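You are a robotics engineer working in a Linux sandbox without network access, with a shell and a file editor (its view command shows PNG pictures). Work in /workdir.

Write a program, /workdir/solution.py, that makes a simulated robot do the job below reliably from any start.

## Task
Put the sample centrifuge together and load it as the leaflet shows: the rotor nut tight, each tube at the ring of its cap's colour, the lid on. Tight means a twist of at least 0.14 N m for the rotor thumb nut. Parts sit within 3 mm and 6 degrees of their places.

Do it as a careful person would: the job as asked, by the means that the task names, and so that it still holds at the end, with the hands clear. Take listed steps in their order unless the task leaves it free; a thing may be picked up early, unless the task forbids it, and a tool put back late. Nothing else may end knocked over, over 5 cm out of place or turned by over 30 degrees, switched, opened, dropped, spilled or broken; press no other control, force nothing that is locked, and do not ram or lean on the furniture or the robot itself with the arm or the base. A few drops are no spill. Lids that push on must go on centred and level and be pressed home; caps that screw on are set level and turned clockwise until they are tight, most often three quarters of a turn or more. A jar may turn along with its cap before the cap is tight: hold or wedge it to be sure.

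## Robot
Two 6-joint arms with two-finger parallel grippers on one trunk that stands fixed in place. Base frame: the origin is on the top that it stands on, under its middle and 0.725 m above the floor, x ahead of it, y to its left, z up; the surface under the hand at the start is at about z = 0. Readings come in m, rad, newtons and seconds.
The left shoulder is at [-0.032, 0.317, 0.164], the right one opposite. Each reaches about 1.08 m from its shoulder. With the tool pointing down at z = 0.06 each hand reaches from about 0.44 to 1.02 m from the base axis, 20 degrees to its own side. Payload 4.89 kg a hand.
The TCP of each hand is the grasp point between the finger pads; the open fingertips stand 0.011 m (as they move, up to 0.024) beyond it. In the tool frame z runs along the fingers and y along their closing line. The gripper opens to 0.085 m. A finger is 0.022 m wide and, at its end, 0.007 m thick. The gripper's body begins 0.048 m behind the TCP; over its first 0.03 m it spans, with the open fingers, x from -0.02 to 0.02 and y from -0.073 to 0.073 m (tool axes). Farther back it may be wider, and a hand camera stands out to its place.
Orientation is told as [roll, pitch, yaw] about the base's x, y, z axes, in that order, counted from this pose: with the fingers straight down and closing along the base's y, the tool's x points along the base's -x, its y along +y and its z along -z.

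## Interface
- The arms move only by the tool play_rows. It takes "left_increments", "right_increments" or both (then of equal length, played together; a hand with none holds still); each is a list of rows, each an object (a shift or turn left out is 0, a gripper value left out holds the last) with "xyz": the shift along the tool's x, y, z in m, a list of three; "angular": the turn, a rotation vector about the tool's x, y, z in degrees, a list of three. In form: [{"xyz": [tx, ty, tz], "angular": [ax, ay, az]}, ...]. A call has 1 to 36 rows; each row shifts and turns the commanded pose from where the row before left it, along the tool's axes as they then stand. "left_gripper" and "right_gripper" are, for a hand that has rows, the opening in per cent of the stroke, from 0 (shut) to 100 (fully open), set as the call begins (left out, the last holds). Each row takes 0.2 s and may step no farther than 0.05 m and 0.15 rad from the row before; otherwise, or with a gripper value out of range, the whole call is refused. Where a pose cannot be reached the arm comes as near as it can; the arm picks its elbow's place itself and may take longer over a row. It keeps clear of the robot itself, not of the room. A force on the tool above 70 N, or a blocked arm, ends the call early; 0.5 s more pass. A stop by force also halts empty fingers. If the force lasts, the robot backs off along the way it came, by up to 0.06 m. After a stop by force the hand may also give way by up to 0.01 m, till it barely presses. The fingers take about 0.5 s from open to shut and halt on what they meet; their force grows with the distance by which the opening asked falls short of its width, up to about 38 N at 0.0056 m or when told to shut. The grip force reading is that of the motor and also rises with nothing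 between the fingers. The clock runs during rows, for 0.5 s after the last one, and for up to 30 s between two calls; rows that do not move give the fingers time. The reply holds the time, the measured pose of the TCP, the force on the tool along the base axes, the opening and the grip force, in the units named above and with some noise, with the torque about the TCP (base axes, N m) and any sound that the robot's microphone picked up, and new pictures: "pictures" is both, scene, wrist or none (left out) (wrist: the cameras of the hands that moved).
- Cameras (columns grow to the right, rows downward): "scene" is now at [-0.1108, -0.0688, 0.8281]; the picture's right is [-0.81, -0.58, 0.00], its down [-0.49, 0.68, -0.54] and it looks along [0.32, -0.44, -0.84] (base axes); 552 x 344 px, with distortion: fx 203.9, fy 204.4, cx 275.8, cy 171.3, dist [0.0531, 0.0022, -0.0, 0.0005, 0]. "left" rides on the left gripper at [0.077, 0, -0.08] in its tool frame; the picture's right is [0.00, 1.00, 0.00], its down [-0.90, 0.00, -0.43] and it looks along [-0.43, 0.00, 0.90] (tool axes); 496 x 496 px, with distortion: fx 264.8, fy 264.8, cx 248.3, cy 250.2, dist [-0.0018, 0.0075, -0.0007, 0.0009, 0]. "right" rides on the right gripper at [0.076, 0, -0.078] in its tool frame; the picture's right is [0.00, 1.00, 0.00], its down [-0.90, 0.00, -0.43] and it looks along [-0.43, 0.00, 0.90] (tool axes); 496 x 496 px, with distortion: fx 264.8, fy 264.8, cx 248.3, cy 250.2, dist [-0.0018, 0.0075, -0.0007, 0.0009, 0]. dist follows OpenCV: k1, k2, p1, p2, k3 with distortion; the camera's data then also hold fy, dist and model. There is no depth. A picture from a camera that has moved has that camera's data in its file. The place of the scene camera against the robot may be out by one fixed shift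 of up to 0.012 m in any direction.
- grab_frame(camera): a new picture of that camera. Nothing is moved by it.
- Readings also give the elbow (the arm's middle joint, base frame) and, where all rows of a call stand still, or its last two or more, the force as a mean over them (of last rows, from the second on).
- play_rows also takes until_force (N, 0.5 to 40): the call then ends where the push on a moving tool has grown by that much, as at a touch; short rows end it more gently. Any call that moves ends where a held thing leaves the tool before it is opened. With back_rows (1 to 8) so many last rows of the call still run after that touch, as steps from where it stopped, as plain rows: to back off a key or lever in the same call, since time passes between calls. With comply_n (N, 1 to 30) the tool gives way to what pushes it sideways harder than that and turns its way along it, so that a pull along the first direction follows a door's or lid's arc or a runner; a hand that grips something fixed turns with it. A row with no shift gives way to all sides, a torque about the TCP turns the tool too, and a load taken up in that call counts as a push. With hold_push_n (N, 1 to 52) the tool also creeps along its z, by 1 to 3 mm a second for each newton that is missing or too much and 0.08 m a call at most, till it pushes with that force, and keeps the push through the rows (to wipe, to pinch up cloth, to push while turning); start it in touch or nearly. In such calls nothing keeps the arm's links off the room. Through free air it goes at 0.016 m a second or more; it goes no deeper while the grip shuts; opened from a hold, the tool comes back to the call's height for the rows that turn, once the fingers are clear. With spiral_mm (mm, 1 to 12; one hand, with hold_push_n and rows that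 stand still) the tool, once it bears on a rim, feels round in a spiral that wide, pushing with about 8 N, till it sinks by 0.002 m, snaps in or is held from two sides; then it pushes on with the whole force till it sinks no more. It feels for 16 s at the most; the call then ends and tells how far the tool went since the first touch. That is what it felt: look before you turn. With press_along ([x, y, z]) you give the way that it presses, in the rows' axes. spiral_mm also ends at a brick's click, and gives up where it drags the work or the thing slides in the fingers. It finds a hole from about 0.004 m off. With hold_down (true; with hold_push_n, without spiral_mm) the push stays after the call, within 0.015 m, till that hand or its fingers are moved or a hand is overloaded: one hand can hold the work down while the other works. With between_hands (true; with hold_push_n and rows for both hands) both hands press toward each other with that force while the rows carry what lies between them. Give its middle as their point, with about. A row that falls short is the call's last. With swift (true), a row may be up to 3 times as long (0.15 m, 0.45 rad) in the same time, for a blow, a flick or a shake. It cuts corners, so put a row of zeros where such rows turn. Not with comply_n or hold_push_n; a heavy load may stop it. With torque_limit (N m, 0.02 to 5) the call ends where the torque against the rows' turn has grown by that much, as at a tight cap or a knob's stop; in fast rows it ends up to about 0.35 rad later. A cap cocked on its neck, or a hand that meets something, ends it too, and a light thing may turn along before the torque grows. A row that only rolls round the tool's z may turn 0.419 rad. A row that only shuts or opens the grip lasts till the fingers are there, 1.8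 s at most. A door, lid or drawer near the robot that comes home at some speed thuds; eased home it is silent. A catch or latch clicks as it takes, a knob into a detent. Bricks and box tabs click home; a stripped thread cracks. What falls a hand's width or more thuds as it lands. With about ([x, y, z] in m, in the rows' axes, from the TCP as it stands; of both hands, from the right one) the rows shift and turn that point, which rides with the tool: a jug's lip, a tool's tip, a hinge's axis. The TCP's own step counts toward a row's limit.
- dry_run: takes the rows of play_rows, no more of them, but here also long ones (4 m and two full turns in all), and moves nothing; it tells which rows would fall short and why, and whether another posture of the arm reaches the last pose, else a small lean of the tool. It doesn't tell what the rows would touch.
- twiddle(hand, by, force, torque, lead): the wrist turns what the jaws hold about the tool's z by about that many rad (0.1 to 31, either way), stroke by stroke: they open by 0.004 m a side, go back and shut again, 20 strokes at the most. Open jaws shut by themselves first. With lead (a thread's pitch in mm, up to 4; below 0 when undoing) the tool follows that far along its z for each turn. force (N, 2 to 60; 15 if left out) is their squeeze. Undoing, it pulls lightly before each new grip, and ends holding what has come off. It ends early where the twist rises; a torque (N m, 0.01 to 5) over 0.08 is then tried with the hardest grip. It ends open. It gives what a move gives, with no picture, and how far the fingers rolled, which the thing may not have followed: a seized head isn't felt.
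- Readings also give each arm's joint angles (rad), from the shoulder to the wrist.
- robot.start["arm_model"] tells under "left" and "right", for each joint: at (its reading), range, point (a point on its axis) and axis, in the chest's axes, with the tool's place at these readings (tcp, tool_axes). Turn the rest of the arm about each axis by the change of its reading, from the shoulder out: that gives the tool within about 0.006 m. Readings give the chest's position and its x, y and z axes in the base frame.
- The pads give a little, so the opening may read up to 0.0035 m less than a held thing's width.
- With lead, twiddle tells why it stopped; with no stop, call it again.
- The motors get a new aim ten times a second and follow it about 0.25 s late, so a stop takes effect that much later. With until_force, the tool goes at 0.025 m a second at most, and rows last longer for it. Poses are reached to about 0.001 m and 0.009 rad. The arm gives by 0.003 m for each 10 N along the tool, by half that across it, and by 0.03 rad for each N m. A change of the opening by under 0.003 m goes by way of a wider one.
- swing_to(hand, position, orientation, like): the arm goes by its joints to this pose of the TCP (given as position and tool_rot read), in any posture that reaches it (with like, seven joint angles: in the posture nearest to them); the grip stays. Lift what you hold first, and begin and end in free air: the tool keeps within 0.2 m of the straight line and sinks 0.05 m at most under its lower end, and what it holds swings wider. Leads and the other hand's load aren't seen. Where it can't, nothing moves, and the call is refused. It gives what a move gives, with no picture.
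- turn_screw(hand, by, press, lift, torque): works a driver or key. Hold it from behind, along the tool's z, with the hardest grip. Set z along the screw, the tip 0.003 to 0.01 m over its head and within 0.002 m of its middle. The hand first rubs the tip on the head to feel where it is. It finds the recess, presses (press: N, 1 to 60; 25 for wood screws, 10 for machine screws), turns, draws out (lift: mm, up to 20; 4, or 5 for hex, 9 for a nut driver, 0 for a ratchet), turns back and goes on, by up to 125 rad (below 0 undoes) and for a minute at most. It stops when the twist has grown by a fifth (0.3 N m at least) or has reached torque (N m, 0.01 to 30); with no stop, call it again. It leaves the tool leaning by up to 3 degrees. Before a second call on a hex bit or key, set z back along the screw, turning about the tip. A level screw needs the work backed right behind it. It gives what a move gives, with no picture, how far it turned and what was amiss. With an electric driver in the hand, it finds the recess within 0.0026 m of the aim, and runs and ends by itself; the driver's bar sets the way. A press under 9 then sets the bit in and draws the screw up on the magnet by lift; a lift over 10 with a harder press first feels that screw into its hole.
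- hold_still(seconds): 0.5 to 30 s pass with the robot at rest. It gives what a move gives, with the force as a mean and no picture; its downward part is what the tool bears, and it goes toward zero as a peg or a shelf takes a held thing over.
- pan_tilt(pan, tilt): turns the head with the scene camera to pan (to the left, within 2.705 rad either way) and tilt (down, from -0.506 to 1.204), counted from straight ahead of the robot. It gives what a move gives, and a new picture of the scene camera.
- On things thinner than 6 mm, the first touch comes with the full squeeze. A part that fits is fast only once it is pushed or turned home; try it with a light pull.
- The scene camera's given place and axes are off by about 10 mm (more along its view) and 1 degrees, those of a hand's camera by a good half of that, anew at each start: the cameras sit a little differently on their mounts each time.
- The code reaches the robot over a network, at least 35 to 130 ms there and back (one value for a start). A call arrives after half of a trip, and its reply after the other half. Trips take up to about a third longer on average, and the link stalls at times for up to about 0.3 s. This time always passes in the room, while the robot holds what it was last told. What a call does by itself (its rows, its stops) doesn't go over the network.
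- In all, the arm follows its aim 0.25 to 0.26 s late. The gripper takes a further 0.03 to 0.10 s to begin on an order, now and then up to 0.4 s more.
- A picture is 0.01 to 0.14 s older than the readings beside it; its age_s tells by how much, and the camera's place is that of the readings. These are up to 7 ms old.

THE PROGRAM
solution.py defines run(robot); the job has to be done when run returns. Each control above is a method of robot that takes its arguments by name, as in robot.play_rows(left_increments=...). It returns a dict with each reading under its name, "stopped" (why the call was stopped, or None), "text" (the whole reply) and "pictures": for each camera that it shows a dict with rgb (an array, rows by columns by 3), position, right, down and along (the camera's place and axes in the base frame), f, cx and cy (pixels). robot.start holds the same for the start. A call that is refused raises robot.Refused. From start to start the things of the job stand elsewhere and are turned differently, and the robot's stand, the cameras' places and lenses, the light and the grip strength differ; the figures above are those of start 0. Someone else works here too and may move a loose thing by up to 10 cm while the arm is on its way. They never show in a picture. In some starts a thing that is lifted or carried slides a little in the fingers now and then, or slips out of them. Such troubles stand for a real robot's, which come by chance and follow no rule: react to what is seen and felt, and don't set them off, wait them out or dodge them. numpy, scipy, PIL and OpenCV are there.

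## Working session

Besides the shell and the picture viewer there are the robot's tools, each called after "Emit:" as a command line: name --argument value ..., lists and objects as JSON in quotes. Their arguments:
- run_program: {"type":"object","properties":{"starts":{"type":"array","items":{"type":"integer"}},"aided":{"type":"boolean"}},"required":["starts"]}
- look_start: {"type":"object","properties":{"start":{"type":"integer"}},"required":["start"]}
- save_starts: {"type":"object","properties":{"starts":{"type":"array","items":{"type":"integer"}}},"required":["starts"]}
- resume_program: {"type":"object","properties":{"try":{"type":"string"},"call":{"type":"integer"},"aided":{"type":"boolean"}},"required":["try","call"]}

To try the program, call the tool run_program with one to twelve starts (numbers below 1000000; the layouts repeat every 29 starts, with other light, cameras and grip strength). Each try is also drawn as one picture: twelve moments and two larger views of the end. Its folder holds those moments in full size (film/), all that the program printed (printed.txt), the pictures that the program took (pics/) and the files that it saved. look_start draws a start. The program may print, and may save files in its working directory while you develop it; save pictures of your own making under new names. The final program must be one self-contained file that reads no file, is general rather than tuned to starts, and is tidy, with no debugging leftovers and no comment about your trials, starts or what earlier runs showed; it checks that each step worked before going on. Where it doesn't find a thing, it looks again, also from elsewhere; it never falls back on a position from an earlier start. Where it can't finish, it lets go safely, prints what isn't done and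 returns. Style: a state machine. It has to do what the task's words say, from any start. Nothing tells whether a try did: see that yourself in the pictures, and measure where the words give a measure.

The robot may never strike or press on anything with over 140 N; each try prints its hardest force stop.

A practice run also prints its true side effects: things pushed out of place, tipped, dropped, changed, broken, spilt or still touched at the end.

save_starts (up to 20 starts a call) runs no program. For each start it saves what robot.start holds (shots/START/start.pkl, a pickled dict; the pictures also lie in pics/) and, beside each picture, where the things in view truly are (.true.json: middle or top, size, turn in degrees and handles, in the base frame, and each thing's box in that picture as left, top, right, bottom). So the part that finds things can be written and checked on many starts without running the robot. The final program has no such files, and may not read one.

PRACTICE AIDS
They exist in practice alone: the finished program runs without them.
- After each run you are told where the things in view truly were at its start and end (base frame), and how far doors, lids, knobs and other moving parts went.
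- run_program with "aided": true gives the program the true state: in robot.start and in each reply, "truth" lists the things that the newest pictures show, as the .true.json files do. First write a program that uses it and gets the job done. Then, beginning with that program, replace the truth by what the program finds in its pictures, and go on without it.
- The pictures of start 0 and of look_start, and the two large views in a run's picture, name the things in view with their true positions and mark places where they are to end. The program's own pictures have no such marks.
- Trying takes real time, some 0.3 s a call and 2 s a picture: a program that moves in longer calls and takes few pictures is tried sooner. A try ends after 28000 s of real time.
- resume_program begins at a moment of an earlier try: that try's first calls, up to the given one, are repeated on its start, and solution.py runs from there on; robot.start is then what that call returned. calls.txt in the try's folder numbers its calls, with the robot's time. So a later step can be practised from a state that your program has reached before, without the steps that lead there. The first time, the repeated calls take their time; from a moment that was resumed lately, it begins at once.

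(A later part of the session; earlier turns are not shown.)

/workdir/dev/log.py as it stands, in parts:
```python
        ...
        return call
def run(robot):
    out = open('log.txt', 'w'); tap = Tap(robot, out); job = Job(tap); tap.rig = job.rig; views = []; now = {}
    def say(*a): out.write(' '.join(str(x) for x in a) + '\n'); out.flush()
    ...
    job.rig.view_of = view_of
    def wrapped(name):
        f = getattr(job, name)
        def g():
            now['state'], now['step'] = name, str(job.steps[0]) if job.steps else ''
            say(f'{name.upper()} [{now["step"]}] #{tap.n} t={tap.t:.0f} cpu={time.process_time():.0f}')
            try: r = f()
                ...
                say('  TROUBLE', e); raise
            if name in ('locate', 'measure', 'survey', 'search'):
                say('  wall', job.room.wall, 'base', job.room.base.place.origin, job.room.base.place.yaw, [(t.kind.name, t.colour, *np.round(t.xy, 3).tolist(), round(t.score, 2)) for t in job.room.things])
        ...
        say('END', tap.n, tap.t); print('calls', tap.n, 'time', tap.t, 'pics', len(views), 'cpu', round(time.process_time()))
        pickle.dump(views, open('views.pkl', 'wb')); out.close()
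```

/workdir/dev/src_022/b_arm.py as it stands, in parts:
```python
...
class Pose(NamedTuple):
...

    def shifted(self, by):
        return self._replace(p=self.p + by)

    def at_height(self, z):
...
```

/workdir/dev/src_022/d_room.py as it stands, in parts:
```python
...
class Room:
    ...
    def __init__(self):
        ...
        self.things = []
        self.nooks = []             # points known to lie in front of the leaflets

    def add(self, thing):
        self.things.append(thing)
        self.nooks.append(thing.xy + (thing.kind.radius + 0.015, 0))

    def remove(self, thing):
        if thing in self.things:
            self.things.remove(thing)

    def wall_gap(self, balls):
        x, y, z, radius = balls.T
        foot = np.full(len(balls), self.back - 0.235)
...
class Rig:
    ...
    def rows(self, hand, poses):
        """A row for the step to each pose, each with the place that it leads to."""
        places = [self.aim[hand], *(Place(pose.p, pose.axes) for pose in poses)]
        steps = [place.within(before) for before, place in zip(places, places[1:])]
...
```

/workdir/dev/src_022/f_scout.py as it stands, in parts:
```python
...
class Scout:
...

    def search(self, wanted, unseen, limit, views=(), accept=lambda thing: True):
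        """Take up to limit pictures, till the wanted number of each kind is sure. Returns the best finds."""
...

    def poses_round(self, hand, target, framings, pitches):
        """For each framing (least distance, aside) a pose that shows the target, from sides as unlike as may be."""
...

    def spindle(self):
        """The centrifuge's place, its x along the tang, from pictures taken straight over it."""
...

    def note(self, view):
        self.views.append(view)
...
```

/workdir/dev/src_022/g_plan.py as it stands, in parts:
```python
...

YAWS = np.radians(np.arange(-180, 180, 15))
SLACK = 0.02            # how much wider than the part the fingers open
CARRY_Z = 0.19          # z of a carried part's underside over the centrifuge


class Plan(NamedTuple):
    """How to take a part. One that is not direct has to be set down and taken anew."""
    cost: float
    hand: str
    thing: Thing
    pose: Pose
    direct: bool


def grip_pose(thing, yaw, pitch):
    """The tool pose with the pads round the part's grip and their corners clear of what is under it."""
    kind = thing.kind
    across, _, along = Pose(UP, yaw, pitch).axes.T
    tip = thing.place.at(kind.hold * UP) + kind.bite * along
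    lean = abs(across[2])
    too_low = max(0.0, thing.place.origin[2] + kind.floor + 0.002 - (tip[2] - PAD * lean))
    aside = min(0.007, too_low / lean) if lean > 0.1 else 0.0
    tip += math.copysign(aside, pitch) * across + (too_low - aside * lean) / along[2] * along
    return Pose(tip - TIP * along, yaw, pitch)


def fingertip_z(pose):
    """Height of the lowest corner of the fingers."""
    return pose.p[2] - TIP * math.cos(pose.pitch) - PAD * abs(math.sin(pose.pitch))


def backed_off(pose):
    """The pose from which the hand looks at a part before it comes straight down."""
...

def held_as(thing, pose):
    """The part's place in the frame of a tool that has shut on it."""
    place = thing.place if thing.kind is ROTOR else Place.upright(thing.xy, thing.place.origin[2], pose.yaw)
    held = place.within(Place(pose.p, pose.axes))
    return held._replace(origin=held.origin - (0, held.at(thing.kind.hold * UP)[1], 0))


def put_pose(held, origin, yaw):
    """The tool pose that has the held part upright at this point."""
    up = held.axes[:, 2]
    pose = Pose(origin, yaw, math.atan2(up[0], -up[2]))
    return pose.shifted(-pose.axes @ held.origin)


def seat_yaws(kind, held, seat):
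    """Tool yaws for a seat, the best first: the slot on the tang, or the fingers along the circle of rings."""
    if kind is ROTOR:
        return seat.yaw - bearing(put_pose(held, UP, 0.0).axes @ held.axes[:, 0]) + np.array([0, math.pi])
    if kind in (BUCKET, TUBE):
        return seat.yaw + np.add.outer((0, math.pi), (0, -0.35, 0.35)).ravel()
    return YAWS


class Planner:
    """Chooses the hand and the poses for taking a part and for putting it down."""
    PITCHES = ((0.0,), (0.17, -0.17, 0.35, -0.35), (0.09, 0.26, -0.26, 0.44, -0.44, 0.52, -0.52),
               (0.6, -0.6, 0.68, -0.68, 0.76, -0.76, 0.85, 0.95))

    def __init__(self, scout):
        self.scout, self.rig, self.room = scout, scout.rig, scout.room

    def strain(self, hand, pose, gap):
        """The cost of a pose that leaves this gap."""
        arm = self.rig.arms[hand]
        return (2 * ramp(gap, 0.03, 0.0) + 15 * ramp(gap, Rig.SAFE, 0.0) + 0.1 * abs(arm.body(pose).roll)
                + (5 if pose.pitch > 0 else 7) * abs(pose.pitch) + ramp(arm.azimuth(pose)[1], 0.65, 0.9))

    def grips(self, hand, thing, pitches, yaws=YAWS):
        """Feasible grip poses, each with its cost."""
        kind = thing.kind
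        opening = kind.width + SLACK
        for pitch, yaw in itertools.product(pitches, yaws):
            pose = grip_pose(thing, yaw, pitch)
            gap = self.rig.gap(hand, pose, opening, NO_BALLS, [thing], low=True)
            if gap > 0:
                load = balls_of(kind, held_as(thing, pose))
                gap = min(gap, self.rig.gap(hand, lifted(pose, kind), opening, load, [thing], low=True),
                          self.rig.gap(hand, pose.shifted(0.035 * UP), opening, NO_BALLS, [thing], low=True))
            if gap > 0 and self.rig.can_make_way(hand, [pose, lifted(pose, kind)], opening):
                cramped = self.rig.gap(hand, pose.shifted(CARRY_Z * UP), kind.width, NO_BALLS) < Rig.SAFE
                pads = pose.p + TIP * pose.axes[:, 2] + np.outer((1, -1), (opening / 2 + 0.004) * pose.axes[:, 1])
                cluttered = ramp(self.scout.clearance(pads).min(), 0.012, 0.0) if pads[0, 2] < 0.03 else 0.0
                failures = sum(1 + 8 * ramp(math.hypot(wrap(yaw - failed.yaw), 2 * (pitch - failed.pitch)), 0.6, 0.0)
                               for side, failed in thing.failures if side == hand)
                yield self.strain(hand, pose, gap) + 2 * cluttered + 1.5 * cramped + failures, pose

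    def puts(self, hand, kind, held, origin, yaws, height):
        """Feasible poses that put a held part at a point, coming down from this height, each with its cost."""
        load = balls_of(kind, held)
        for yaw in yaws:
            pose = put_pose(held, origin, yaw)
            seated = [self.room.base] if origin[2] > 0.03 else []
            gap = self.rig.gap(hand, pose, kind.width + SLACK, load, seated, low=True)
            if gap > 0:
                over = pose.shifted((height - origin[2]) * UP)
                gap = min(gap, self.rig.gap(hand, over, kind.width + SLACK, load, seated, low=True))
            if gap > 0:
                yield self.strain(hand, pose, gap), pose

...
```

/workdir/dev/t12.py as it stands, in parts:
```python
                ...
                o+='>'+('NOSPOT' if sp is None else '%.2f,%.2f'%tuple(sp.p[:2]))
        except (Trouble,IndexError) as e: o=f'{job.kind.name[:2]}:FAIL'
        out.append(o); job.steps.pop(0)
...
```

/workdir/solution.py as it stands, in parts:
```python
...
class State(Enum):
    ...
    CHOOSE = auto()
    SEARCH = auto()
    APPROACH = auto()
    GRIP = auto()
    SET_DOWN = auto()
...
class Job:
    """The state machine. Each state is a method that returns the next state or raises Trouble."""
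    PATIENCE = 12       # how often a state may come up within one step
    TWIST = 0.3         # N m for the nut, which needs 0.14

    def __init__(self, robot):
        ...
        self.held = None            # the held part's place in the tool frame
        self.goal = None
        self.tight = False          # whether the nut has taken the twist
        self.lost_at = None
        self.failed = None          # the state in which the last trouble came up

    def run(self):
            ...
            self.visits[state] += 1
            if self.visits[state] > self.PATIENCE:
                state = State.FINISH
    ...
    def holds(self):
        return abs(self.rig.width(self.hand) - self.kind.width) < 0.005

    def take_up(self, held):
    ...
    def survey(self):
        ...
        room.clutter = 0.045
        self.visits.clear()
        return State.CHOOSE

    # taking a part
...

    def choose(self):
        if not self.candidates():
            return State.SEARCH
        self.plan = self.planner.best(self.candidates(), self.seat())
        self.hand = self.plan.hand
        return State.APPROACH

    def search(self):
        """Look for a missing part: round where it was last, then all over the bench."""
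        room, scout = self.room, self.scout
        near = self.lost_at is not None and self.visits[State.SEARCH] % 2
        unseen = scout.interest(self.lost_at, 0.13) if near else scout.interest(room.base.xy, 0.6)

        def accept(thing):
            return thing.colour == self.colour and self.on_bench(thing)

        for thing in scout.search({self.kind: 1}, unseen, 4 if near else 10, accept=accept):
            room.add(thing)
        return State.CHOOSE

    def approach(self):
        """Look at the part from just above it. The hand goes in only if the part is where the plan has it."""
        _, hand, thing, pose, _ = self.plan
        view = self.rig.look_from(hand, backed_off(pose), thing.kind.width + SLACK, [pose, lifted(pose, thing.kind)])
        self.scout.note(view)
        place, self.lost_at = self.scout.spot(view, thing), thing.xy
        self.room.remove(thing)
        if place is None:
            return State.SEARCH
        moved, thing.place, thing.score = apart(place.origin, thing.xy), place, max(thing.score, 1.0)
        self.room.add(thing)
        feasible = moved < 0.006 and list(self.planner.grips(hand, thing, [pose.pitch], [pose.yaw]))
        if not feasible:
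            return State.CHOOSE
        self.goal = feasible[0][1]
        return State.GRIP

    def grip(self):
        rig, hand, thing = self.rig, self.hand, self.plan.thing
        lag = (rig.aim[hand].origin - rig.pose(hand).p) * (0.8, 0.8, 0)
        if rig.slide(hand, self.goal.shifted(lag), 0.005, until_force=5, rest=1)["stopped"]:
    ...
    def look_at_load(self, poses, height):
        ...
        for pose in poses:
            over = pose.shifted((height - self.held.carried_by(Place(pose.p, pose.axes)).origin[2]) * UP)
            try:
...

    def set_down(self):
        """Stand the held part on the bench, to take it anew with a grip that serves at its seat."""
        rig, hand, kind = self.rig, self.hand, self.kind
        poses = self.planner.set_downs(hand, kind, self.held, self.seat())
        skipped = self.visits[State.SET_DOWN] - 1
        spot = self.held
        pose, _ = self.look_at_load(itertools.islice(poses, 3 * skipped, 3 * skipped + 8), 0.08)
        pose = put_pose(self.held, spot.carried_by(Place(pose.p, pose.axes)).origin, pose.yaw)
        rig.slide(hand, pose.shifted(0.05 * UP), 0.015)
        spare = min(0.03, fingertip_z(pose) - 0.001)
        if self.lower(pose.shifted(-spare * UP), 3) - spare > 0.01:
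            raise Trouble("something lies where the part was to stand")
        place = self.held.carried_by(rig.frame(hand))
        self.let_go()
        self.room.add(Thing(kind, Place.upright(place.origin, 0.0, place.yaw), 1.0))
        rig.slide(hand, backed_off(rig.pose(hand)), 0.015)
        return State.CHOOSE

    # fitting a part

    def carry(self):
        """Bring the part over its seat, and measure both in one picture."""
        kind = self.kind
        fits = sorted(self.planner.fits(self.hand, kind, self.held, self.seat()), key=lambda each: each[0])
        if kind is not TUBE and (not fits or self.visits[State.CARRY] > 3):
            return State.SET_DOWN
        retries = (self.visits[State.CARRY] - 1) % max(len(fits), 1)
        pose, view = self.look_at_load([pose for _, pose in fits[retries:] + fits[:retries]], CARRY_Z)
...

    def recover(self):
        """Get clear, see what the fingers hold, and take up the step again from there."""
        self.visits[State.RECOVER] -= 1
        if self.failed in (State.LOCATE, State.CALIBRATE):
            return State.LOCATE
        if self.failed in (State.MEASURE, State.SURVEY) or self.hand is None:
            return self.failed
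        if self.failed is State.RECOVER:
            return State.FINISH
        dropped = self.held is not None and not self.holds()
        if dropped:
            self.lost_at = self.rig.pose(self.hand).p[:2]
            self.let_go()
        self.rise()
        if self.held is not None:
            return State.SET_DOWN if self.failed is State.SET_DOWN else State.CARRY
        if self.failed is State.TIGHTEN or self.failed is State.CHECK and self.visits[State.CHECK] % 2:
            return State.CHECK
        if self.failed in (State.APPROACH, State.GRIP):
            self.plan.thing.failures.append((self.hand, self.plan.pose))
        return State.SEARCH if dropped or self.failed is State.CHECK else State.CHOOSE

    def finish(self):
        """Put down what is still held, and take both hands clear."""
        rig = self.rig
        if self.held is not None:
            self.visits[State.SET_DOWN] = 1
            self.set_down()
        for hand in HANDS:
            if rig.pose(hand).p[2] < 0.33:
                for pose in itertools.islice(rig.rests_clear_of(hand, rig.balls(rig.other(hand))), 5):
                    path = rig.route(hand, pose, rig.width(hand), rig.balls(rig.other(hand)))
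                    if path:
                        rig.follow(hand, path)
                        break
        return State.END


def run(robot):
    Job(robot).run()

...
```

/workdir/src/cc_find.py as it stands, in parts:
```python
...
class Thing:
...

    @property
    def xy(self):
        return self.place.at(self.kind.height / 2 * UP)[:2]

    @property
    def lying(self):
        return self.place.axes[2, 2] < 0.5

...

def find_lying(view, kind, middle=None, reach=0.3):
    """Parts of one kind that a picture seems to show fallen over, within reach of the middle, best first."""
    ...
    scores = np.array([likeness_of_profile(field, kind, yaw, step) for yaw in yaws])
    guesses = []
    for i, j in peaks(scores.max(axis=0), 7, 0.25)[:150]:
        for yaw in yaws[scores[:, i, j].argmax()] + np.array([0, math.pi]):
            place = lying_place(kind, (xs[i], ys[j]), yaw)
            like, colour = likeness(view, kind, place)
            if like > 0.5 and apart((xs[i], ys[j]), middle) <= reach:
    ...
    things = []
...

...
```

```bash
cd /workdir/dev; cat > p.py <<'E'
from ed import *
between('cc_find','    guesses = []\n    for i, j in peaks(scores.max','def fuse(','''    guesses = []
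    for i, j in peaks(scores.max(axis=0), 9, 0.2)[:300 if kind is TUBE else 100]:
        for yaw in yaws[scores[:, i, j].argmax()] + np.array([0, math.pi]):
            place = lying_place(kind, (xs[i], ys[j]), yaw)
            like, colour = likeness(view, kind, place)
            if like > 0.5 and apart((xs[i], ys[j]), middle) <= reach:
                guess = Thing(kind, place, like, colour)
                guesses.append((support(view, kind, place, nudges(guess, 7)).max(), guess))
    things = []
    for _, guess in sorted(guesses, key=lambda each: -each[0])[:8]:
        seen = remeasured(view, guess)
        if seen.match > 0.45 and seen.shown > 0.7:
            things.append(Thing(kind, seen.place, guess.score * (2 * seen.match - 0.6), guess.colour))
    return sorted(things, key=lambda thing: -thing.score)


def nudges(thing, count):
    """Small changes of a thing's place that leave it on the bench."""
    steps = np.linspace(-0.005, 0.005, count)
    spans = (0, steps, steps, 25 * steps, 0, 0) if thing.lying else (steps, steps, 0, 0, 0, 0)
    return np.stack(np.meshgrid(*spans), axis=-1).reshape(-1, 6)


def remeasured(view, thing):
    """The best fit of a thing within a few millimetres of its supposed place."""
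    kind = thing.kind
    slack = (0, 0.002, 0.002, 0.06, 0, 0) if thing.lying else (0.002, 0.002, 0, 0, 0, 0.05 * (kind is ROTOR))
    seen = best_fit(view, kind, thing.place, nudges(thing, 11), slack)
    like, colour = likeness(view, kind, seen.place) if kind is TUBE else (1.0, "")
    return seen._replace(place=at_rest(kind, seen.place), match=seen.match * (like > 0 and colour == thing.colour))


''')
sub('cc_find','def find_lying(view, kind, middle=None, reach=0.3):','def find_lying(view, kind, middle=None, reach=0.33):')
# ---- scout
between('f_scout','    def search(self','    def poses_round(','''    def search(self, wanted, unseen, limit, views=(), accept=lambda thing: True, finders=(find,)):
        """Take up to limit pictures, till the wanted number of each kind is sure. Returns the best finds."""
        def sighting(view, kind):
            return view, [thing for finder in finders for thing in finder(view, kind)]

        views = [view for view in views if view.hand in self.hands]
        sightings = {kind: [sighting(view, kind) for view in views] for kind in wanted}
        for taken in itertools.count():
            found = [thing for kind, count in wanted.items()
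                     for thing in list(filter(accept, fuse(sightings[kind], kind)))[:count]]
            doubts = [thing for thing in found if not thing.sure]
            if taken == limit or len(found) - len(doubts) == sum(wanted.values()):
                return found
            views.append(self.next_view(unseen, doubts, views))
            for kind in wanted:
                sightings[kind].append(sighting(views[-1], kind))

''')
between('f_scout','    def spindle(self','    def note(','''    def close_views(self, target, distance, pitches):
        """Pictures of a point from two sides, by the hand that is best placed for it."""
        for hand in sorted(self.hands, key=lambda hand: abs(apart(self.rig.arms[hand].foot, target) - 0.55)):
            views = self.views_round(hand, target, [(distance, 0.0)] * 2, pitches)
            if views:
                return views
        raise Trouble("no viewpoint can be reached")

    def spindle(self):
        """The centrifuge's place, its x along the tang, from pictures taken straight over it."""
        guess = self.room.base.place
        views = self.close_views(guess.at(0.11 * UP), 0.19, (0.445,))
        middle = fit(views, BASE, guess, (0.003, 0.003, 0.001, 0, 0, 0), reaches=(7, 4, 2.5)).place.origin
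        fits = [fit(views, BASE, Place.upright(middle, middle[2], yaw), (0.001, 0.001, 0.001, 0, 0, 0.1))
                for yaw in np.radians(np.arange(0, 180, 6))]
        best = max(fits, key=lambda each: each.match)
        if best.match < 0.5:
            raise Trouble("the spindle is not where it seemed to be")
        return best.place

    def confirm(self, thing):
        """The place of a doubtful thing, if close pictures from two sides agree on it."""
        views = self.close_views(thing.place.at(thing.kind.hold * UP), 0.18, (0.445, 0.2, 0.0))
        fits = sorted((remeasured(view, thing) for view in views), key=lambda each: -each.match)
        agreed = apart(fits[0].place.origin, fits[-1].place.origin) < 0.003
        return fits[0].place if agreed and fits[0].match > 0.55 and fits[-1].match > 0.42 else None

    def spot(self, view, thing):
        """Where a close picture shows this thing: at its mapped place, or else at one near it that is not mapped."""
        finds = [each for each in (find_lying if thing.lying else find)(view, thing.kind, thing.xy, 0.13)
                 if each.colour == thing.colour and self.room.vacant(each.xy, thing)]
        near = [each for each in finds if apart(each.xy, thing.xy) < 0.012]
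        seen = max((remeasured(view, each) for each in (thing, *near[:1])), key=lambda each: each.match)
        if seen.match > (0.42 if near else 0.5):
            return seen.place
        moved = (remeasured(view, each) for each in finds if each.score > 0.45)
        return next((seen.place for seen in moved if seen.match > 0.55), None)

''')
# ---- room
sub('d_room','''        self.nooks = []             # points known to lie in front of the leaflets

    def add(self, thing):
        self.things.append(thing)
        self.nooks.append(thing.xy + (thing.kind.radius + 0.015, 0))
''','''        self.nooks = []             # points known to lie in front of the leaflets
        self.holes = []             # the rack's holes that tubes were taken from

    def add(self, thing):
        self.things.append(thing)
        if thing.sure:
            self.nooks.append(thing.xy + (thing.kind.radius + 0.015, 0))

    def vacant(self, xy, but=None):
        """Whether no mapped thing is at this point."""
        return all(apart(xy, thing.xy) > 0.8 * thing.kind.radius for thing in self.things if thing is not but)
''')
# ---- planner
between('g_plan','YAWS = ','def fingertip_z','''YAWS = np.radians(np.arange(-180, 180, 15))
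SLACK = 0.02            # how much wider than the part the fingers open
CARRY_Z = 0.19          # z of a carried part's underside over the centrifuge
STEEP = 1.22            # the largest pitch at which a hand can stand a part down


class Plan(NamedTuple):
    """How to take a part. One that is not direct has to be set down and taken anew."""
    cost: float
    hand: str
    thing: Thing
    pose: Pose
    direct: bool


def grip_pose(thing, yaw, pitch):
    """The tool pose with the pads round the part's grip and their corners clear of what is under it.

    A lying part that the hand could not stand up is taken by its middle.
    """
    kind = thing.kind
    across, _, along = Pose(UP, yaw, pitch).axes.T
    hold = kind.hold if -along @ thing.place.axes[:, 2] > math.cos(STEEP) else 0.45 * kind.height
    tip = thing.place.at(hold * UP) + kind.bite * along
    lean = abs(across[2])
    too_low = max(0.0, max(thing.place.origin[2] + kind.floor, 0.0) + 0.002 - (tip[2] - PAD * lean))
    aside = min(0.007, too_low / lean) if lean > 0.1 else 0.0
    tip += math.copysign(aside, pitch) * across + (too_low - aside * lean) / along[2] * along
    return Pose(tip - TIP * along, yaw, pitch)


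''')
between('g_plan','def held_as(','def seat_yaws','''def held_as(thing, pose):
    """The part's place in the frame of a tool that has shut on it."""
    place = thing.place
    if thing.kind is not ROTOR and not thing.lying:
        place = Place.upright(thing.xy, place.origin[2], pose.yaw)
    held = place.within(pose.frame)
    return held._replace(origin=held.origin - (0, held.at(thing.kind.hold * UP)[1], 0))


def upright_pitch(held):
    """The tool's pitch at which the held part is upright."""
    return math.atan2(held.axes[0, 2], -held.axes[2, 2])


def put_pose(held, origin, yaw, lean=0.0):
    """The tool pose that has the held part at this point, upright or leaning."""
    pitch = upright_pitch(held)
    pose = Pose(origin, yaw, pitch - math.copysign(lean, pitch))
    return pose.shifted(-pose.axes @ held.origin)


def resting(kind, held):
    """How a held part can be set down: the z of its origin, and its lean."""
    return kind.lies if abs(upright_pitch(held)) > STEEP and kind.lies else (kind.stands, 0.0)


''')
sub('b_arm','''    def shifted(self, by):
        return self._replace(p=self.p + by)
''','''    @property
    def frame(self):
        return Place(self.p, self.axes)

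    def shifted(self, by):
        return self._replace(p=self.p + by)
''')
sub('d_room','*(Place(pose.p, pose.axes) for pose in poses)','*(pose.frame for pose in poses)')
between('g_plan','    def __init__(self, scout):',None,'''    def __init__(self, scout):
        self.scout, self.rig, self.room = scout, scout.rig, scout.room
        self.failures = []          # the grips (hand, pose) that did not work

    def strain(self, hand, pose, gap):
        """The cost of a pose that leaves this gap."""
        arm = self.rig.arms[hand]
        body = arm.body(pose)
        low = body.hand[body.hand[:, 2] - body.hand[:, 3] < 0.052]
        over_clutter = ramp(self.scout.clearance(low[:, :2]).min(initial=1.0), 0.025, 0.0)
        return (2 * ramp(gap, 0.03, 0.0) + 15 * ramp(gap, Rig.SAFE, 0.0) + 0.1 * abs(body.roll) + 4 * over_clutter
                + (5 if pose.pitch > 0 else 7) * abs(pose.pitch) + ramp(arm.azimuth(pose)[1], 0.65, 0.9))

    def doubt(self, hand, pose):
        """The cost of a grip for being like those that failed."""
        unlike = [math.hypot(wrap(pose.yaw - failed.yaw), 2 * (pose.pitch - failed.pitch))
                  for side, failed in self.failures if side == hand and apart(pose.p, failed.p) < 0.04]
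        return sum(1 + 5 * ramp(each, 0.6, 0.0) + 15 * (each < 0.1) for each in unlike)

    def grips(self, hand, thing, pitches):
        """Feasible grip poses, each with its cost."""
        kind = thing.kind
        opening = kind.width + SLACK
        yaws = wrap(bearing(thing.place.axes[:, 2]) + np.array([0, math.pi])) if thing.lying else YAWS
        for pitch, yaw in itertools.product(pitches, yaws):
            pose = grip_pose(thing, yaw, pitch)
            gap = self.rig.gap(hand, pose, opening, NO_BALLS, [thing], low=True)
            if gap > 0:
                load = balls_of(kind, held_as(thing, pose))
                gap = min(gap, self.rig.gap(hand, lifted(pose, kind), opening, load, [thing], low=True),
                          self.rig.gap(hand, pose.shifted(0.035 * UP), opening, NO_BALLS, [thing], low=True))
            if gap > 0 and self.rig.can_make_way(hand, [pose, lifted(pose, kind)], opening):
                cramped = self.rig.gap(hand, pose.shifted(CARRY_Z * UP), kind.width, NO_BALLS) < Rig.SAFE
                pads = pose.p + TIP * pose.axes[:, 2] + np.outer((1, -1), (opening / 2 + 0.004) * pose.axes[:, 1])
                cluttered = ramp(self.scout.clearance(pads).min(), 0.012, 0.0) if pads[0, 2] < 0.03 else 0.0
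                yield (self.strain(hand, pose, gap) + (2 + 8 * thing.lying) * cluttered + 1.5 * cramped
                       + self.doubt(hand, pose)), pose

    def puts(self, hand, kind, held, origin, yaws, height, lean=0.0):
        """Feasible poses that put a held part at a point, coming down from this height, each with its cost."""
        load = balls_of(kind, held)
        for yaw in yaws:
            pose = put_pose(held, origin, yaw, lean)
            seated = [self.room.base] if origin[2] > 0.03 else []
            gap = self.rig.gap(hand, pose, kind.width + SLACK, load, seated, low=True)
            if gap > 0:
                over = pose.shifted((height - origin[2]) * UP)
                gap = min(gap, self.rig.gap(hand, over, kind.width + SLACK, load, seated, low=True))
            if gap > 0:
                yield self.strain(hand, pose, gap), pose

    def fits(self, hand, kind, held, seat):
        """Feasible poses that put a held part on its seat, each with its cost."""
        if abs(upright_pitch(held)) < (STEEP if kind is TUBE else 0.5):
            for cost, pose in self.puts(hand, kind, held, seat.origin, seat_yaws(kind, held, seat), CARRY_Z):
                yield cost + (kind in (BUCKET, TUBE)) * 0.4 * abs(wrap(pose.yaw - seat.yaw)), pose

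    def plans(self, thing, seat, pitches):
        """For each hand its cheapest grip that also serves at the seat, and its cheapest one with set-downs."""
        kind = thing.kind
        for hand in self.scout.hands:
            grips = sorted(self.grips(hand, thing, pitches), key=lambda grip: grip[0])
            hopeless = set()
            for cost, pose in grips:
                held = held_as(thing, pose)
                pitch = round(upright_pitch(held), 2)
                if (abs(pitch) < 0.4 or kind is TUBE) and pitch not in hopeless:
                    fits = [each for each, _ in self.fits(hand, kind, held, seat)]
                    if fits:
                        yield Plan(cost + min(fits), hand, thing, pose, True)
                        break
                    if kind is not ROTOR:
                        hopeless.add(pitch)
            if grips and (thing.lying or kind is not TUBE):
                yield min((Plan(cost + (14 if resting(kind, held_as(thing, pose))[1] else 8 if kind is TUBE else 7),
                                hand, thing, pose, False) for cost, pose in grips), key=lambda plan: plan.cost)

    def best(self, things, seat):
        """The cheapest plan for one of these things, or None; the hand leans only as far as it has to."""
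        plans = []
        for pitches, enough in zip(self.PITCHES, (4, 7, 10, 0)):
            plans += [plan for thing in things for plan in self.plans(thing, seat, pitches)]
            if any(plan.cost < enough for plan in plans):
                break
        return min(plans, key=lambda plan: plan.cost, default=None)

    def bare_spots(self, near, seat, size):
        """Points of bare bench with this much room, the roomy ones on the way to the seat first."""
        spots = self.scout.cells * (1, 1, 0)
        spare = self.scout.clearance(spots) - size
        costs = (np.linalg.norm(spots - near, axis=1) + np.linalg.norm(spots - seat.origin, axis=1)
                 - 10 * np.minimum(spare, 0.04))
        return [spots[index] for index in np.argsort(costs) if spare[index] > 0.012]

    def set_downs(self, hand, kind, held, seat):
        """Poses that put a held part where it can be taken better: on bare bench, an upright tube in the rack."""
        room, (z, lean) = self.room, resting(kind, held)
        racked = kind is TUBE and not lean
        spots = (list(filter(room.vacant, room.holes[::-1])) if racked
                 else self.bare_spots(self.rig.pose(hand).p, seat, kind.radius))
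        for spot in spots[:150]:
            puts = sorted(self.puts(hand, kind, held, point(spot, z), YAWS[::2], 0.08, lean), key=lambda put: put[0])
            for cost, pose in puts[:None if lean else 1]:
                thing = Thing(kind, held.carried_by(pose.frame), 1.0)
                balls = balls_of(kind, thing.place)
                if racked or (cost < 5 + 7 * abs(pose.pitch) and room.thing_gap(balls) > 0.02
                              and (self.scout.clearance(balls) - balls[:, 3]).min() > 0.008
                              and any(plan.cost < (12.5 if lean else 4)
                                      for plan in self.plans(thing, seat, (-0.35,) if lean else (0.0,)))):
                    yield pose
''')
E
python3 p.py; python3 t27.py
```

```text
182 6.2s [([0.3345, -0.4061], 138, np.float64(0.85)), ([0.3429, -0.4136], -42, np.float64(0.54)), ([0.3532, -0.3564], -15, np.float64(0.43)), ([0.3967, -0.1941], 73, np.float64(0.38)), ([0.2625, -0.344], -89, np.float64(0.35))]
  tube [([0.3873, -0.0729], 'blue', np.float64(0.34))]
185 5.7s [([0.3336, -0.406], 140, np.float64(0.7)), ([0.4173, -0.2034], 33, np.float64(0.54)), ([0.3432, -0.3994], 99, np.float64(0.38)), ([0.3352, -0.4078], -43, np.float64(0.32))]
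  tube [([0.4224, -0.1582], 'yellow', np.float64(0.33))]
188 5.3s [([0.3339, -0.4063], 139, np.float64(0.69)), ([0.562, -0.1888], -92, np.float64(0.5)), ([0.2973, 0.0735], 117, np.float64(0.48)), ([0.3358, -0.4075], -37, np.float64(0.45)), ([0.5598, -0.1876], -86, np.float64(0.37))]
  tube [([0.333, 0.1049], 'yellow', np.float64(0.53)), ([0.4217, -0.2276], 'yellow', np.float64(0.4)), ([0.4183, -0.2412], 'red', np.float64(0.34)), ([0.3744, 0.1142], 'blue', np.float64(0.2))]
190 5.4s [([0.3335, -0.4067], 139, np.float64(0.95)), ([0.3348, -0.4082], -42, np.float64(0.65)), ([-0.0241, 0.0085], 180, np.float64(0.63)), ([-0.0241, 0.0083], -179, np.float64(0.6)), ([-0.0035, -0.4217], -116, np.float64(0.32))]
  tube [([0.3307, -0.4033], 'blue', np.float64(0.27))]
[([0.3339, -0.4062], np.True_, np.float64(1.81)), ([0.3742, 0.0069], np.False_, 0.6), ([0.4008, 0.0573], np.False_, 0.54), ([0.2874, 0.0531], np.False_, 0.52), ([-0.0241, 0.0085], np.True_, np.float64(0.26)), ([0.109, -0.3668], np.False_, 0.18), ([0.0136, -0.3864], np.False_, 0.13), ([0.3126, 0.1007], np.False_, 0.09), ([-0.0035, -0.4217], np.True_, np.float64(0.05)), ([0.5212, -0.2003], np.False_, 0.05), ([0.4158, -0.2053], np.True_, np.float64(0.04)), ([0.0164, -0.3556], np.False_, 0.03), ([-0.041, -0.3248], np.False_, 0.02), ([0.398, 0.0867], np.False_, 0.02)]
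```

```bash
cd /workdir/dev; cat > p.py <<'E'
from ed import *
sub('h_job','''    SEARCH = auto()
''','''    SEARCH = auto()
    INSPECT = auto()
''')
sub('h_job','''    PATIENCE = 12       # how often a state may come up within one step
''','''    PATIENCE = 12       # how often a state may come up within one step; choosing and approaching, thrice that
''')
sub('h_job','''            if self.visits[state] > self.PATIENCE:''','''            if self.visits[state] > self.PATIENCE * (3 if state in (State.CHOOSE, State.APPROACH) else 1):''')
sub('h_job','''        self.lost_at = None
        self.failed = None ''','''        self.lost_at = None         # where this step's part was last
        self.phantoms = []          # where it seemed to be, but was not
        self.failed = None ''')
sub('h_job','''        return abs(self.rig.width(self.hand) - self.kind.width) < 0.005
''','''        slimmest = min([self.kind.width, *(2 * radius for radius, _, _ in self.kind.flanks)])
        return slimmest - 0.005 < self.rig.width(self.hand) < self.kind.width + 0.005
''')
between('h_job','    def choose(self):','    def grip(self):','''    def choose(self):
        """Plan the grip. Things for which there is none are looked at again."""
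        things = self.candidates()
        plan = self.planner.best([thing for thing in things if thing.sure], self.seat())
        if plan is None:
            return State.INSPECT if things else State.SEARCH
        self.plan, self.hand = plan, plan.hand
        return State.APPROACH

    def search(self):
        """Look for a missing part, standing or fallen: round where it was last, then all over the bench."""
        room, scout = self.room, self.scout
        near = self.lost_at is not None and self.visits[State.SEARCH] % 3
        unseen = scout.interest(self.lost_at, 0.13) if near else scout.interest(room.base.xy, 0.6)

        def accept(thing):
            return (thing.colour == self.colour and self.on_bench(thing) and room.vacant(thing.xy)
                    and (thing.sure or all(apart(thing.xy, xy) > 0.01 for xy in self.phantoms)))

        for thing in scout.search({self.kind: 1}, unseen, 5 if near else 10, accept=accept, finders=(find, find_lying)):
            room.add(thing)
        return State.CHOOSE

    def inspect(self):
        """Settle by close pictures whether a doubtful find is the part."""
        thing = min(self.candidates(), key=lambda each: (each.sure, -each.score))
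        try:
            place = self.scout.confirm(thing)
        except NoWay:
            place = None
        self.room.remove(thing)
        if place is None:
            self.phantoms.append(thing.xy)
        else:
            self.room.add(Thing(thing.kind, place, 1.0, thing.colour))
        return State.CHOOSE

    def approach(self):
        """Look at the part from just above it. The hand goes in only if the part is where the plan has it."""
        _, hand, thing, pose, _ = self.plan
        view = self.rig.look_from(hand, backed_off(pose), thing.kind.width + SLACK, [pose, lifted(pose, thing.kind)])
        self.scout.note(view)
        place, self.lost_at = self.scout.spot(view, thing), thing.xy
        self.room.remove(thing)
        if place is None:
            self.planner.failures.append((hand, pose))
            return State.SEARCH
        moved, thing.place = apart(place.origin, thing.place.origin), place
        self.room.add(thing)
        for _, goal in self.planner.grips(hand, thing, [pose.pitch]) if moved < 0.006 else ():
            if abs(wrap(goal.yaw - pose.yaw)) < 0.12:
                self.goal = goal
                return State.GRIP
        return State.CHOOSE

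''')
sub('f_scout','''            if views:
                return views
        raise Trouble("no viewpoint can be reached")''','''            if views:
                return views
        raise NoWay("no viewpoint can be reached")''')
sub('h_job','''        self.room.remove(thing)
        self.take_up(held_as(''','''        self.room.remove(thing)
        if thing.kind is TUBE and not thing.lying:
            self.room.holes.append(thing.xy)
        self.take_up(held_as(''')
sub('h_job','''self.held.carried_by(Place(pose.p, pose.axes)).origin[2]''','''self.held.carried_by(pose.frame).origin[2]''')
between('h_job','    def set_down(self):','    # fitting a part','''    def set_down(self):
        """Put the held part down, to take it anew with a grip that serves better."""
        kind, planned = self.kind, self.held
        poses = self.planner.set_downs(self.hand, kind, planned, self.seat())
        pose, _ = self.look_at_load(itertools.islice(poses, self.misplaced, self.misplaced + 8), 0.08)
        lean = resting(kind, planned)[1]
        pose = put_pose(self.held, planned.carried_by(pose.frame).origin, pose.yaw, lean)
        self.misplaced += 3
        if self.rig.gap(self.hand, pose, kind.width + SLACK, low=True) < -0.003:
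            raise Trouble(f"the {kind.name} has slid too far to be put down here")
        self.release(pose)
        self.misplaced = 0
        return State.CHOOSE

    def release(self, pose):
        """Lower the held part by touch to about this pose, and leave it there."""
        rig, hand, kind = self.rig, self.hand, self.kind
        rig.slide(hand, pose.shifted(0.05 * UP), 0.015)
        spare = min(0.03, fingertip_z(pose) - 0.001)
        if self.lower(pose.shifted(-spare * UP), 3) - spare > 0.01:
            raise Trouble(f"something is where the {kind.name} was to go")
        thing = Thing(kind, at_rest(kind, self.held.carried_by(rig.frame(hand))), 1.0, self.colour)
        self.let_go()
        self.room.add(thing)
        rig.slide(hand, backed_off(rig.pose(hand)), 0.015)

''')
sub('h_job','''        self.goal = None
''','''        self.goal = None
        self.misplaced = 0          # how many of the best set-downs to pass over, as they failed
''')
sub('h_job','''        if kind is not TUBE and (not fits or self.visits[State.CARRY] > 3):''','''        if not fits or self.visits[State.CARRY] > 3:''')
sub('h_job','''        self.tight = False
        return State.CHECK

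    def tighten''','''        self.tight, self.lost_at = False, goal.p[:2]
        return State.CHECK

    def tighten''')
sub('h_job','''        self.visits.clear()
        self.lost_at = None
''','''        self.visits.clear()
        self.lost_at, self.phantoms = None, []
''')
between('h_job','    def recover(self):','def run(robot)','''    def recover(self):
        """Get clear, see what the fingers hold, and take up the step again from there."""
        self.visits[State.RECOVER] -= 1
        if self.failed in (State.LOCATE, State.CALIBRATE):
            return State.LOCATE
        if self.failed in (State.MEASURE, State.SURVEY) or self.hand is None:
            return self.failed
        if self.failed is State.RECOVER:
            return State.FINISH
        dropped = self.held is not None and not self.holds()
        if dropped:
            self.lost_at = self.rig.pose(self.hand).p[:2]
            self.let_go()
        self.rise()
        if self.held is not None:
            return State.SET_DOWN if self.failed is State.SET_DOWN else State.CARRY
        if dropped:
            return State.CHECK if apart(self.lost_at, self.seat().origin) < 0.04 else State.SEARCH
        if self.failed is State.TIGHTEN or self.failed is State.CHECK and self.visits[State.CHECK] % 3:
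            return State.CHECK
        if self.failed in (State.APPROACH, State.GRIP):
            self.planner.failures.append((self.hand, self.plan.pose))
        return State.SEARCH if self.failed is State.CHECK else State.CHOOSE

    def finish(self):
        """Put what is still held back where it was taken, and take both hands clear."""
        rig = self.rig
        if self.held is not None:
            rig.travel(self.hand, lifted(self.plan.pose, self.kind))
            self.release(self.plan.pose)
        for hand in HANDS:
            if rig.pose(hand).p[2] < 0.33:
                for pose in itertools.islice(rig.rests_clear_of(hand, rig.balls(rig.other(hand))), 5):
                    path = rig.route(hand, pose, rig.width(hand), rig.balls(rig.other(hand)))
                    if path:
                        rig.follow(hand, path)
                        break
        return State.END


''')
sub('/workdir/dev/log.py',"if name in ('locate', 'measure', 'survey', 'search'):","if name in ('search', 'inspect'): say('  cands', [(*np.round(t.xy, 4).tolist(), t.lying and round(bearing(t.place.axes[:, 2]), 2), round(t.score, 2)) for t in job.candidates()])\n            if name in ('locate', 'measure', 'survey'):")
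sub('/workdir/dev/log.py',"""            say(f'{name.upper()} [""","""            snaps[tap.n] = snapshot(job, name)
            say(f'{name.upper()} [""")
sub('/workdir/dev/log.py',"def run(robot):\n","""def snapshot(job, name):
    room, rig = job.room, job.rig
    T = lambda t: t and (t.kind.name, tuple(t.place), t.score, t.colour)
    return dict(state=name, room=dict(wall=room.wall, back=room.back, clutter=room.clutter, nooks=list(room.nooks), holes=list(room.holes)), base=T(room.base), things=[T(t) for t in room.things],
                mounts=dict(rig.mounts), lenses={h: tuple(x) for h, x in rig.lenses.items()}, hands=list(job.scout.hands), steps=[(s.kind.name, s.ring) for s in job.steps],
                rotor=job.rotor and tuple(job.rotor), colours=job.ring_colours, hand=job.hand, held=job.held and tuple(job.held), lost_at=job.lost_at, tight=job.tight,
                plan=job.plan and (job.plan.hand, T(job.plan.thing), tuple(job.plan.pose), job.plan.direct), goal=job.goal and tuple(job.goal))
def restored(robot, S):
    K = {k.name: k for k in KINDS}; T = lambda t: t and Thing(K[t[0]], Place(*t[1]), t[2], t[3])
    robot.start['arm_model'] = S['arm_model']; robot.start['pictures'] = {h: dict(position=[0, 0, 0], right=[1, 0, 0], down=[0, 1, 0], along=[0, 0, 1]) for h in HANDS}
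    job = Job(robot); room, rig = job.room, job.rig
    vars(room).update(S['room']); room.base = T(S['base']); room.things = [T(t) for t in S['things']]
    rig.mounts = S['mounts']; rig.lenses = {h: Place(*x) for h, x in S['lenses'].items()}; rig.stops = None; job.scout.hands = S['hands']
    job.steps = [Step(K[n], r) for n, r in S['steps']]; job.rotor = S['rotor'] and Place(*S['rotor']); job.ring_colours = S['colours']; job.hand = S['hand']; job.lost_at = S['lost_at']; job.tight = S['tight']
    job.scout.bare = S['bare'].astype(np.float32) * 0.001; job.goal = S['goal'] and Pose(*S['goal'])
    if S['plan']:
        t = T(S['plan'][1]); t = next((x for x in room.things if apart(x.xy, t.xy) < 1e-6), t); job.plan = Plan(0, S['plan'][0], t, Pose(*S['plan'][2]), S['plan'][3])
    if S['held']: job.take_up(Place(*S['held']))
    first = getattr(job, 'locate'); job.locate = lambda: State[S['state'].upper()]
    return job
SNAP = None
def hook(job, say): pass
def run(robot):
    snaps = {}
""")
sub('/workdir/dev/log.py',"job = Job(tap); tap.rig","job = restored(tap, SNAP) if SNAP else Job(tap); tap.rig")
sub('/workdir/dev/log.py',"    def wrapped(name):","    hook(job, say)\n    def wrapped(name):")
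sub('/workdir/dev/log.py',"pickle.dump(views, open('views.pkl', 'wb'));","pickle.dump(views, open('views.pkl', 'wb')); job.scout.clearance(np.zeros((1, 2))); pickle.dump((snaps, np.minimum(job.scout.bare * 1000, 255).astype(np.uint8), robot.start['arm_model']), open('snaps.pkl', 'wb'));")
E
python3 p.py
cat > snap.py <<'E'
# usage: snap.py RUN CALL  -> dev/snap_.py
import sys,pickle,zlib,base64
snaps,bare,am=pickle.load(open(f'/workdir/runs/{sys.argv[1]}/snaps.pkl','rb'))
S=dict(snaps[int(sys.argv[2])],bare=bare,arm_model=am); print(S['state'],S['steps'][:1])
if len(sys.argv)>3: S['state']=sys.argv[3]
open('/workdir/dev/snap_.py','w').write("\nimport zlib, base64\nSNAP = pickle.loads(zlib.decompress(base64.b64decode(%r)))\n"%base64.b64encode(zlib.compress(pickle.dumps(S))).decode())
E
cat > drop.py <<'E'

def hook(job, say):
    # practice only: shortened job in which the first bucket and the first tube are let fall
    job.steps = [s for s in job.steps if s.kind is ROTOR or s.kind in (BUCKET, TUBE) and s.ring < 2]
    done = set(); grip0 = job.grip; rng = np.random.default_rng(int(1e4 * abs(job.rig.pose('left').p).sum()))
    def grip():
        r = grip0(); rig, h = job.rig, job.hand
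        if job.kind in (BUCKET, TUBE) and job.steps[0] not in done:
            done.add(job.steps[0]); here = rig.pose(h)
            spots = job.scout.bare_spots(here.p, job.seat(), 0.03)
            for s in spots[rng.integers(0, 20)::7]:
                p = Pose(point(s, job.kind.height + 0.05), here.yaw + rng.uniform(-1, 1), rng.choice([-0.35, 0.35]))
                if rig.gap(h, p, 0.05) > 0.015:
                    try: rig.travel(h, p)
                    except NoWay: continue
                    rig.play(h, [], 0.06, rest=8); say('  DROPPED at', p); print('dropped', job.kind.name, np.round(s, 3))
                    raise Trouble('practice drop')
        return r
    job.grip = grip
E
cd ..; ./mk.sh dev/log.py dev/drop.py; python3 -c "import ast;ast.parse(open('solution.py').read())"; python3 -m pyflakes solution.py 2>/dev/null | head; cd dev; python3 t12.py 3 9 17 2>&1 | cut -c1-400
```

```text
3 (0.23, 0.01) ro:r(1.9) wa:l0.6(10.5)>0.07,0.12 nu:l0.6(10.7)>0.36,-0.16 bu:l(1.4) bu:r(1.3) bu:r(2.6) bu:l(2.9) bu:r0.26(5.4) bu:r-0.26(16.1) tu:l(0.5) tu:r(0.2) tu:r(0.1) tu:l(0.0) tu:l(0.2) tu:l(0.3) li:l(0.0) 43s
  left: []
9 (0.33, -0.34) ro:r(1.7) wa:r(0.4) nu:r(0.0) bu:r(1.5) bu:r(1.2) bu:r(1.5) bu:r(1.4) bu:l0.17(5.4) bu:r-0.35(7.7) tu:r(0.3) tu:r(0.1) tu:r(0.2) tu:r(0.1) tu:r(0.2) tu:r(0.1) li:r(0.0) 26s
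  left: []
Traceback (most recent call last):
  File "/workdir/dev/t12.py", line 24, in <module>
    p=job.planner.best(job.candidates(),job.seat()); o=f'{job.kind.name[:2]}:{p.hand[0]}{p.pose.pitch or ""}({p.cost:.1f})'
                                                                              ^^^^^^
AttributeError: 'NoneType' object has no attribute 'hand'
```

```bash
cd /workdir/dev; sed -i 's/except (Trouble,IndexError) as e/except (Trouble,IndexError,AttributeError) as e/' t12.py; (python3 t12.py > t12.out 2>&1 &)
```

```text
(no output)
```

Emit:
run_program --starts '[37,39]' --aided true

```text
start 37: the program ran to its end; ended at 228 s after 61 calls; force stops 0; side effects: spin bucket1 is still touched; picture: runs/023_start37/film.png
truly, at the start (base frame, m): rotor middle [0.184, 0.225, 0.013], turned -29.0 degrees; clamp washer middle [0.332, 0.412, 0.005], turned -90.0 degrees; steel bucket middle [0.185, -0.319, 0.032], turned -114.0 degrees; red capped tube middle [0.373, -0.258, 0.056], turned -86.0 degrees; steel bucket middle [0.192, 0.074, 0.032], turned -54.0 degrees; blue capped tube middle [0.364, -0.135, 0.056], turned -86.0 degrees; steel bucket middle [0.452, -0.168, 0.032], turned 150.0 degrees; yellow capped tube middle [0.367, -0.176, 0.056], turned -86.0 degrees; steel bucket middle [0.117, -0.057, 0.032], turned 44.0 degrees; red capped tube middle [0.379, -0.34, 0.056], turned -86.0 degrees; steel bucket middle [0.464, -0.226, 0.032], turned 160.0 degrees; blue capped tube middle [0.37, -0.217, 0.056], turned -86.0 degrees; steel bucket middle [0.415, -0.404, 0.032], turned 78.0 degrees; yellow capped tube middle [0.376, -0.299, 0.056], turned -86.0 degrees; dome lid middle [0.535, 0.262, 0.05], turned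 -90.0 degrees; rotor thumb nut middle [0.349, 0.226, 0.008], turned -136.0 degrees
truly, at the end (base frame, m): rotor middle [0.33, 0.01, 0.116], turned -91.0 degrees; clamp washer middle [0.332, 0.412, 0.005], turned -90.0 degrees; steel bucket middle [0.185, -0.319, 0.032], turned -114.0 degrees; red capped tube middle [0.373, -0.258, 0.056], turned -86.0 degrees; steel bucket middle [0.192, 0.073, 0.101], turned -54.0 degrees; blue capped tube middle [0.364, -0.135, 0.056], turned -86.0 degrees; steel bucket middle [0.452, -0.168, 0.032], turned 150.0 degrees; yellow capped tube middle [0.367, -0.176, 0.056], turned -86.0 degrees; steel bucket middle [0.117, -0.057, 0.032], turned 44.0 degrees; red capped tube middle [0.379, -0.34, 0.056], turned -86.0 degrees; blue capped tube middle [0.37, -0.217, 0.056], turned -86.0 degrees; steel bucket middle [0.415, -0.404, 0.032], turned 78.0 degrees; yellow capped tube middle [0.376, -0.299, 0.056], turned -86.0 degrees; dome lid middle [0.535, 0.262, 0.05], turned -90.0 degrees; rotor thumb nut middle [0.349, 0.226, 0.008], turned -136.0 degrees; centrifuge base middle [0.33, 0.01, 0.077], turned -90.0 degrees
Traceback (most recent call last):
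  File "solution.py", line 2243, in run
    try: job.run()
         ~~~~~~~^^
  File "solution.py", line 1754, in run
    state = getattr(self, state.name.lower())()
  File "solution.py", line 2218, in g
    try: r = f()
             ~^^
  File "solution.py", line 2258, in grip
    spots = job.scout.bare_spots(here.p, job.seat(), 0.03)
            ^^^^^^^^^^^^^^^^^^^^
AttributeError: 'Scout' object has no attribute 'bare_spots'

calls 61 time 228.3 pics 23 cpu 68

start 39: the program ran to its end; ended at 266 s after 72 calls; force stops 0; side effects: spin bucket0 is still touched; picture: runs/023_start39/film.png
truly, at the start (base frame, m): rotor middle [0.223, 0.162, 0.013], turned -108.0 degrees; clamp washer middle [0.191, 0.309, 0.005], turned 57.0 degrees; steel bucket middle [0.127, -0.167, 0.032], turned -152.0 degrees; red capped tube middle [0.352, -0.359, 0.056], turned -80.0 degrees; steel bucket middle [0.473, -0.293, 0.032], turned -134.0 degrees; blue capped tube middle [0.33, -0.238, 0.056], turned -80.0 degrees; steel bucket middle [0.459, -0.203, 0.032], turned -119.0 degrees; yellow capped tube middle [0.337, -0.278, 0.056], turned -80.0 degrees; steel bucket middle [0.472, -0.143, 0.032], turned -121.0 degrees; red capped tube middle [0.367, -0.439, 0.056], turned -80.0 degrees; steel bucket middle [0.445, -0.354, 0.032], turned -33.0 degrees; blue capped tube middle [0.345, -0.318, 0.056], turned -80.0 degrees; yellow capped tube middle [0.359, -0.399, 0.056], turned -80.0 degrees; dome lid middle [0.514, 0.258, 0.05], turned -77.0 degrees; rotor thumb nut middle [0.343, 0.226, 0.008], turned 54.0 degrees; centrifuge leaflet middle [0.624, -0.15, 0.133], turned -90.0 degrees
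truly, at the end (base frame, m): rotor middle [0.33, -0.04, 0.116], turned -89.0 degrees; clamp washer middle [0.191, 0.309, 0.005], turned 57.0 degrees; steel bucket middle [0.128, -0.166, 0.102], turned -151.0 degrees; red capped tube middle [0.352, -0.359, 0.056], turned -80.0 degrees; steel bucket middle [0.473, -0.293, 0.032], turned -134.0 degrees; blue capped tube middle [0.33, -0.238, 0.056], turned -80.0 degrees; steel bucket middle [0.459, -0.203, 0.032], turned -119.0 degrees; yellow capped tube middle [0.337, -0.278, 0.056], turned -80.0 degrees; steel bucket middle [0.472, -0.143, 0.032], turned -121.0 degrees; red capped tube middle [0.367, -0.439, 0.056], turned -80.0 degrees; steel bucket middle [0.445, -0.354, 0.032], turned -33.0 degrees; blue capped tube middle [0.345, -0.318, 0.056], turned -80.0 degrees; steel bucket middle [0.141, -0.303, 0.032], turned 159.0 degrees; yellow capped tube middle [0.359, -0.399, 0.056], turned -80.0 degrees; dome lid middle [0.514, 0.258, 0.05], turned -77.0 degrees; rotor thumb nut middle [0.343, 0.226, 0.008], turned 54.0 degrees
Traceback (most recent call last):
  File "solution.py", line 2243, in run
    try: job.run()
         ~~~~~~~^^
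  File "solution.py", line 1754, in run
    state = getattr(self, state.name.lower())()
  File "solution.py", line 2218, in g
    try: r = f()
             ~^^
  File "solution.py", line 2258, in grip
    spots = job.scout.bare_spots(here.p, job.seat(), 0.03)
            ^^^^^^^^^^^^^^^^^^^^
AttributeError: 'Scout' object has no attribute 'bare_spots'

calls 72 time 265.8 pics 26 cpu 82
```

```bash
cd /workdir/dev; sed -i 's/job.scout.bare_spots/job.planner.bare_spots/; s/job.steps = \[s for s in job.steps if s.kind is ROTOR or s.kind in (BUCKET, TUBE) and s.ring < 2\]/job.steps = [s for s in job.steps if s.kind is ROTOR or s.kind in (BUCKET, TUBE) and s.ring < 2]/' drop.py; cat t12.out | cut -c1-260; grep 'CHOOSE \[bucket 1' ../runs/023_*/log.txt; tail -3 ../runs/023_start37/calls.txt
```

```text
../runs/023_start37/log.txt:CHOOSE [bucket 1] #56 t=215 cpu=64
../runs/023_start39/log.txt:CHOOSE [bucket 1] #66 t=244 cpu=75
59 224.9 s play_rows
60 226.5 s play_rows
61 228.3 s play_rows
```

```bash
cd /workdir/dev; python3 snap.py 023_start37 56; cd ..; ./mk.sh dev/log.py dev/snap_.py dev/drop.py; wc -c solution.py
```

```text
approach [('bucket', 0)]
155333 solution.py
```

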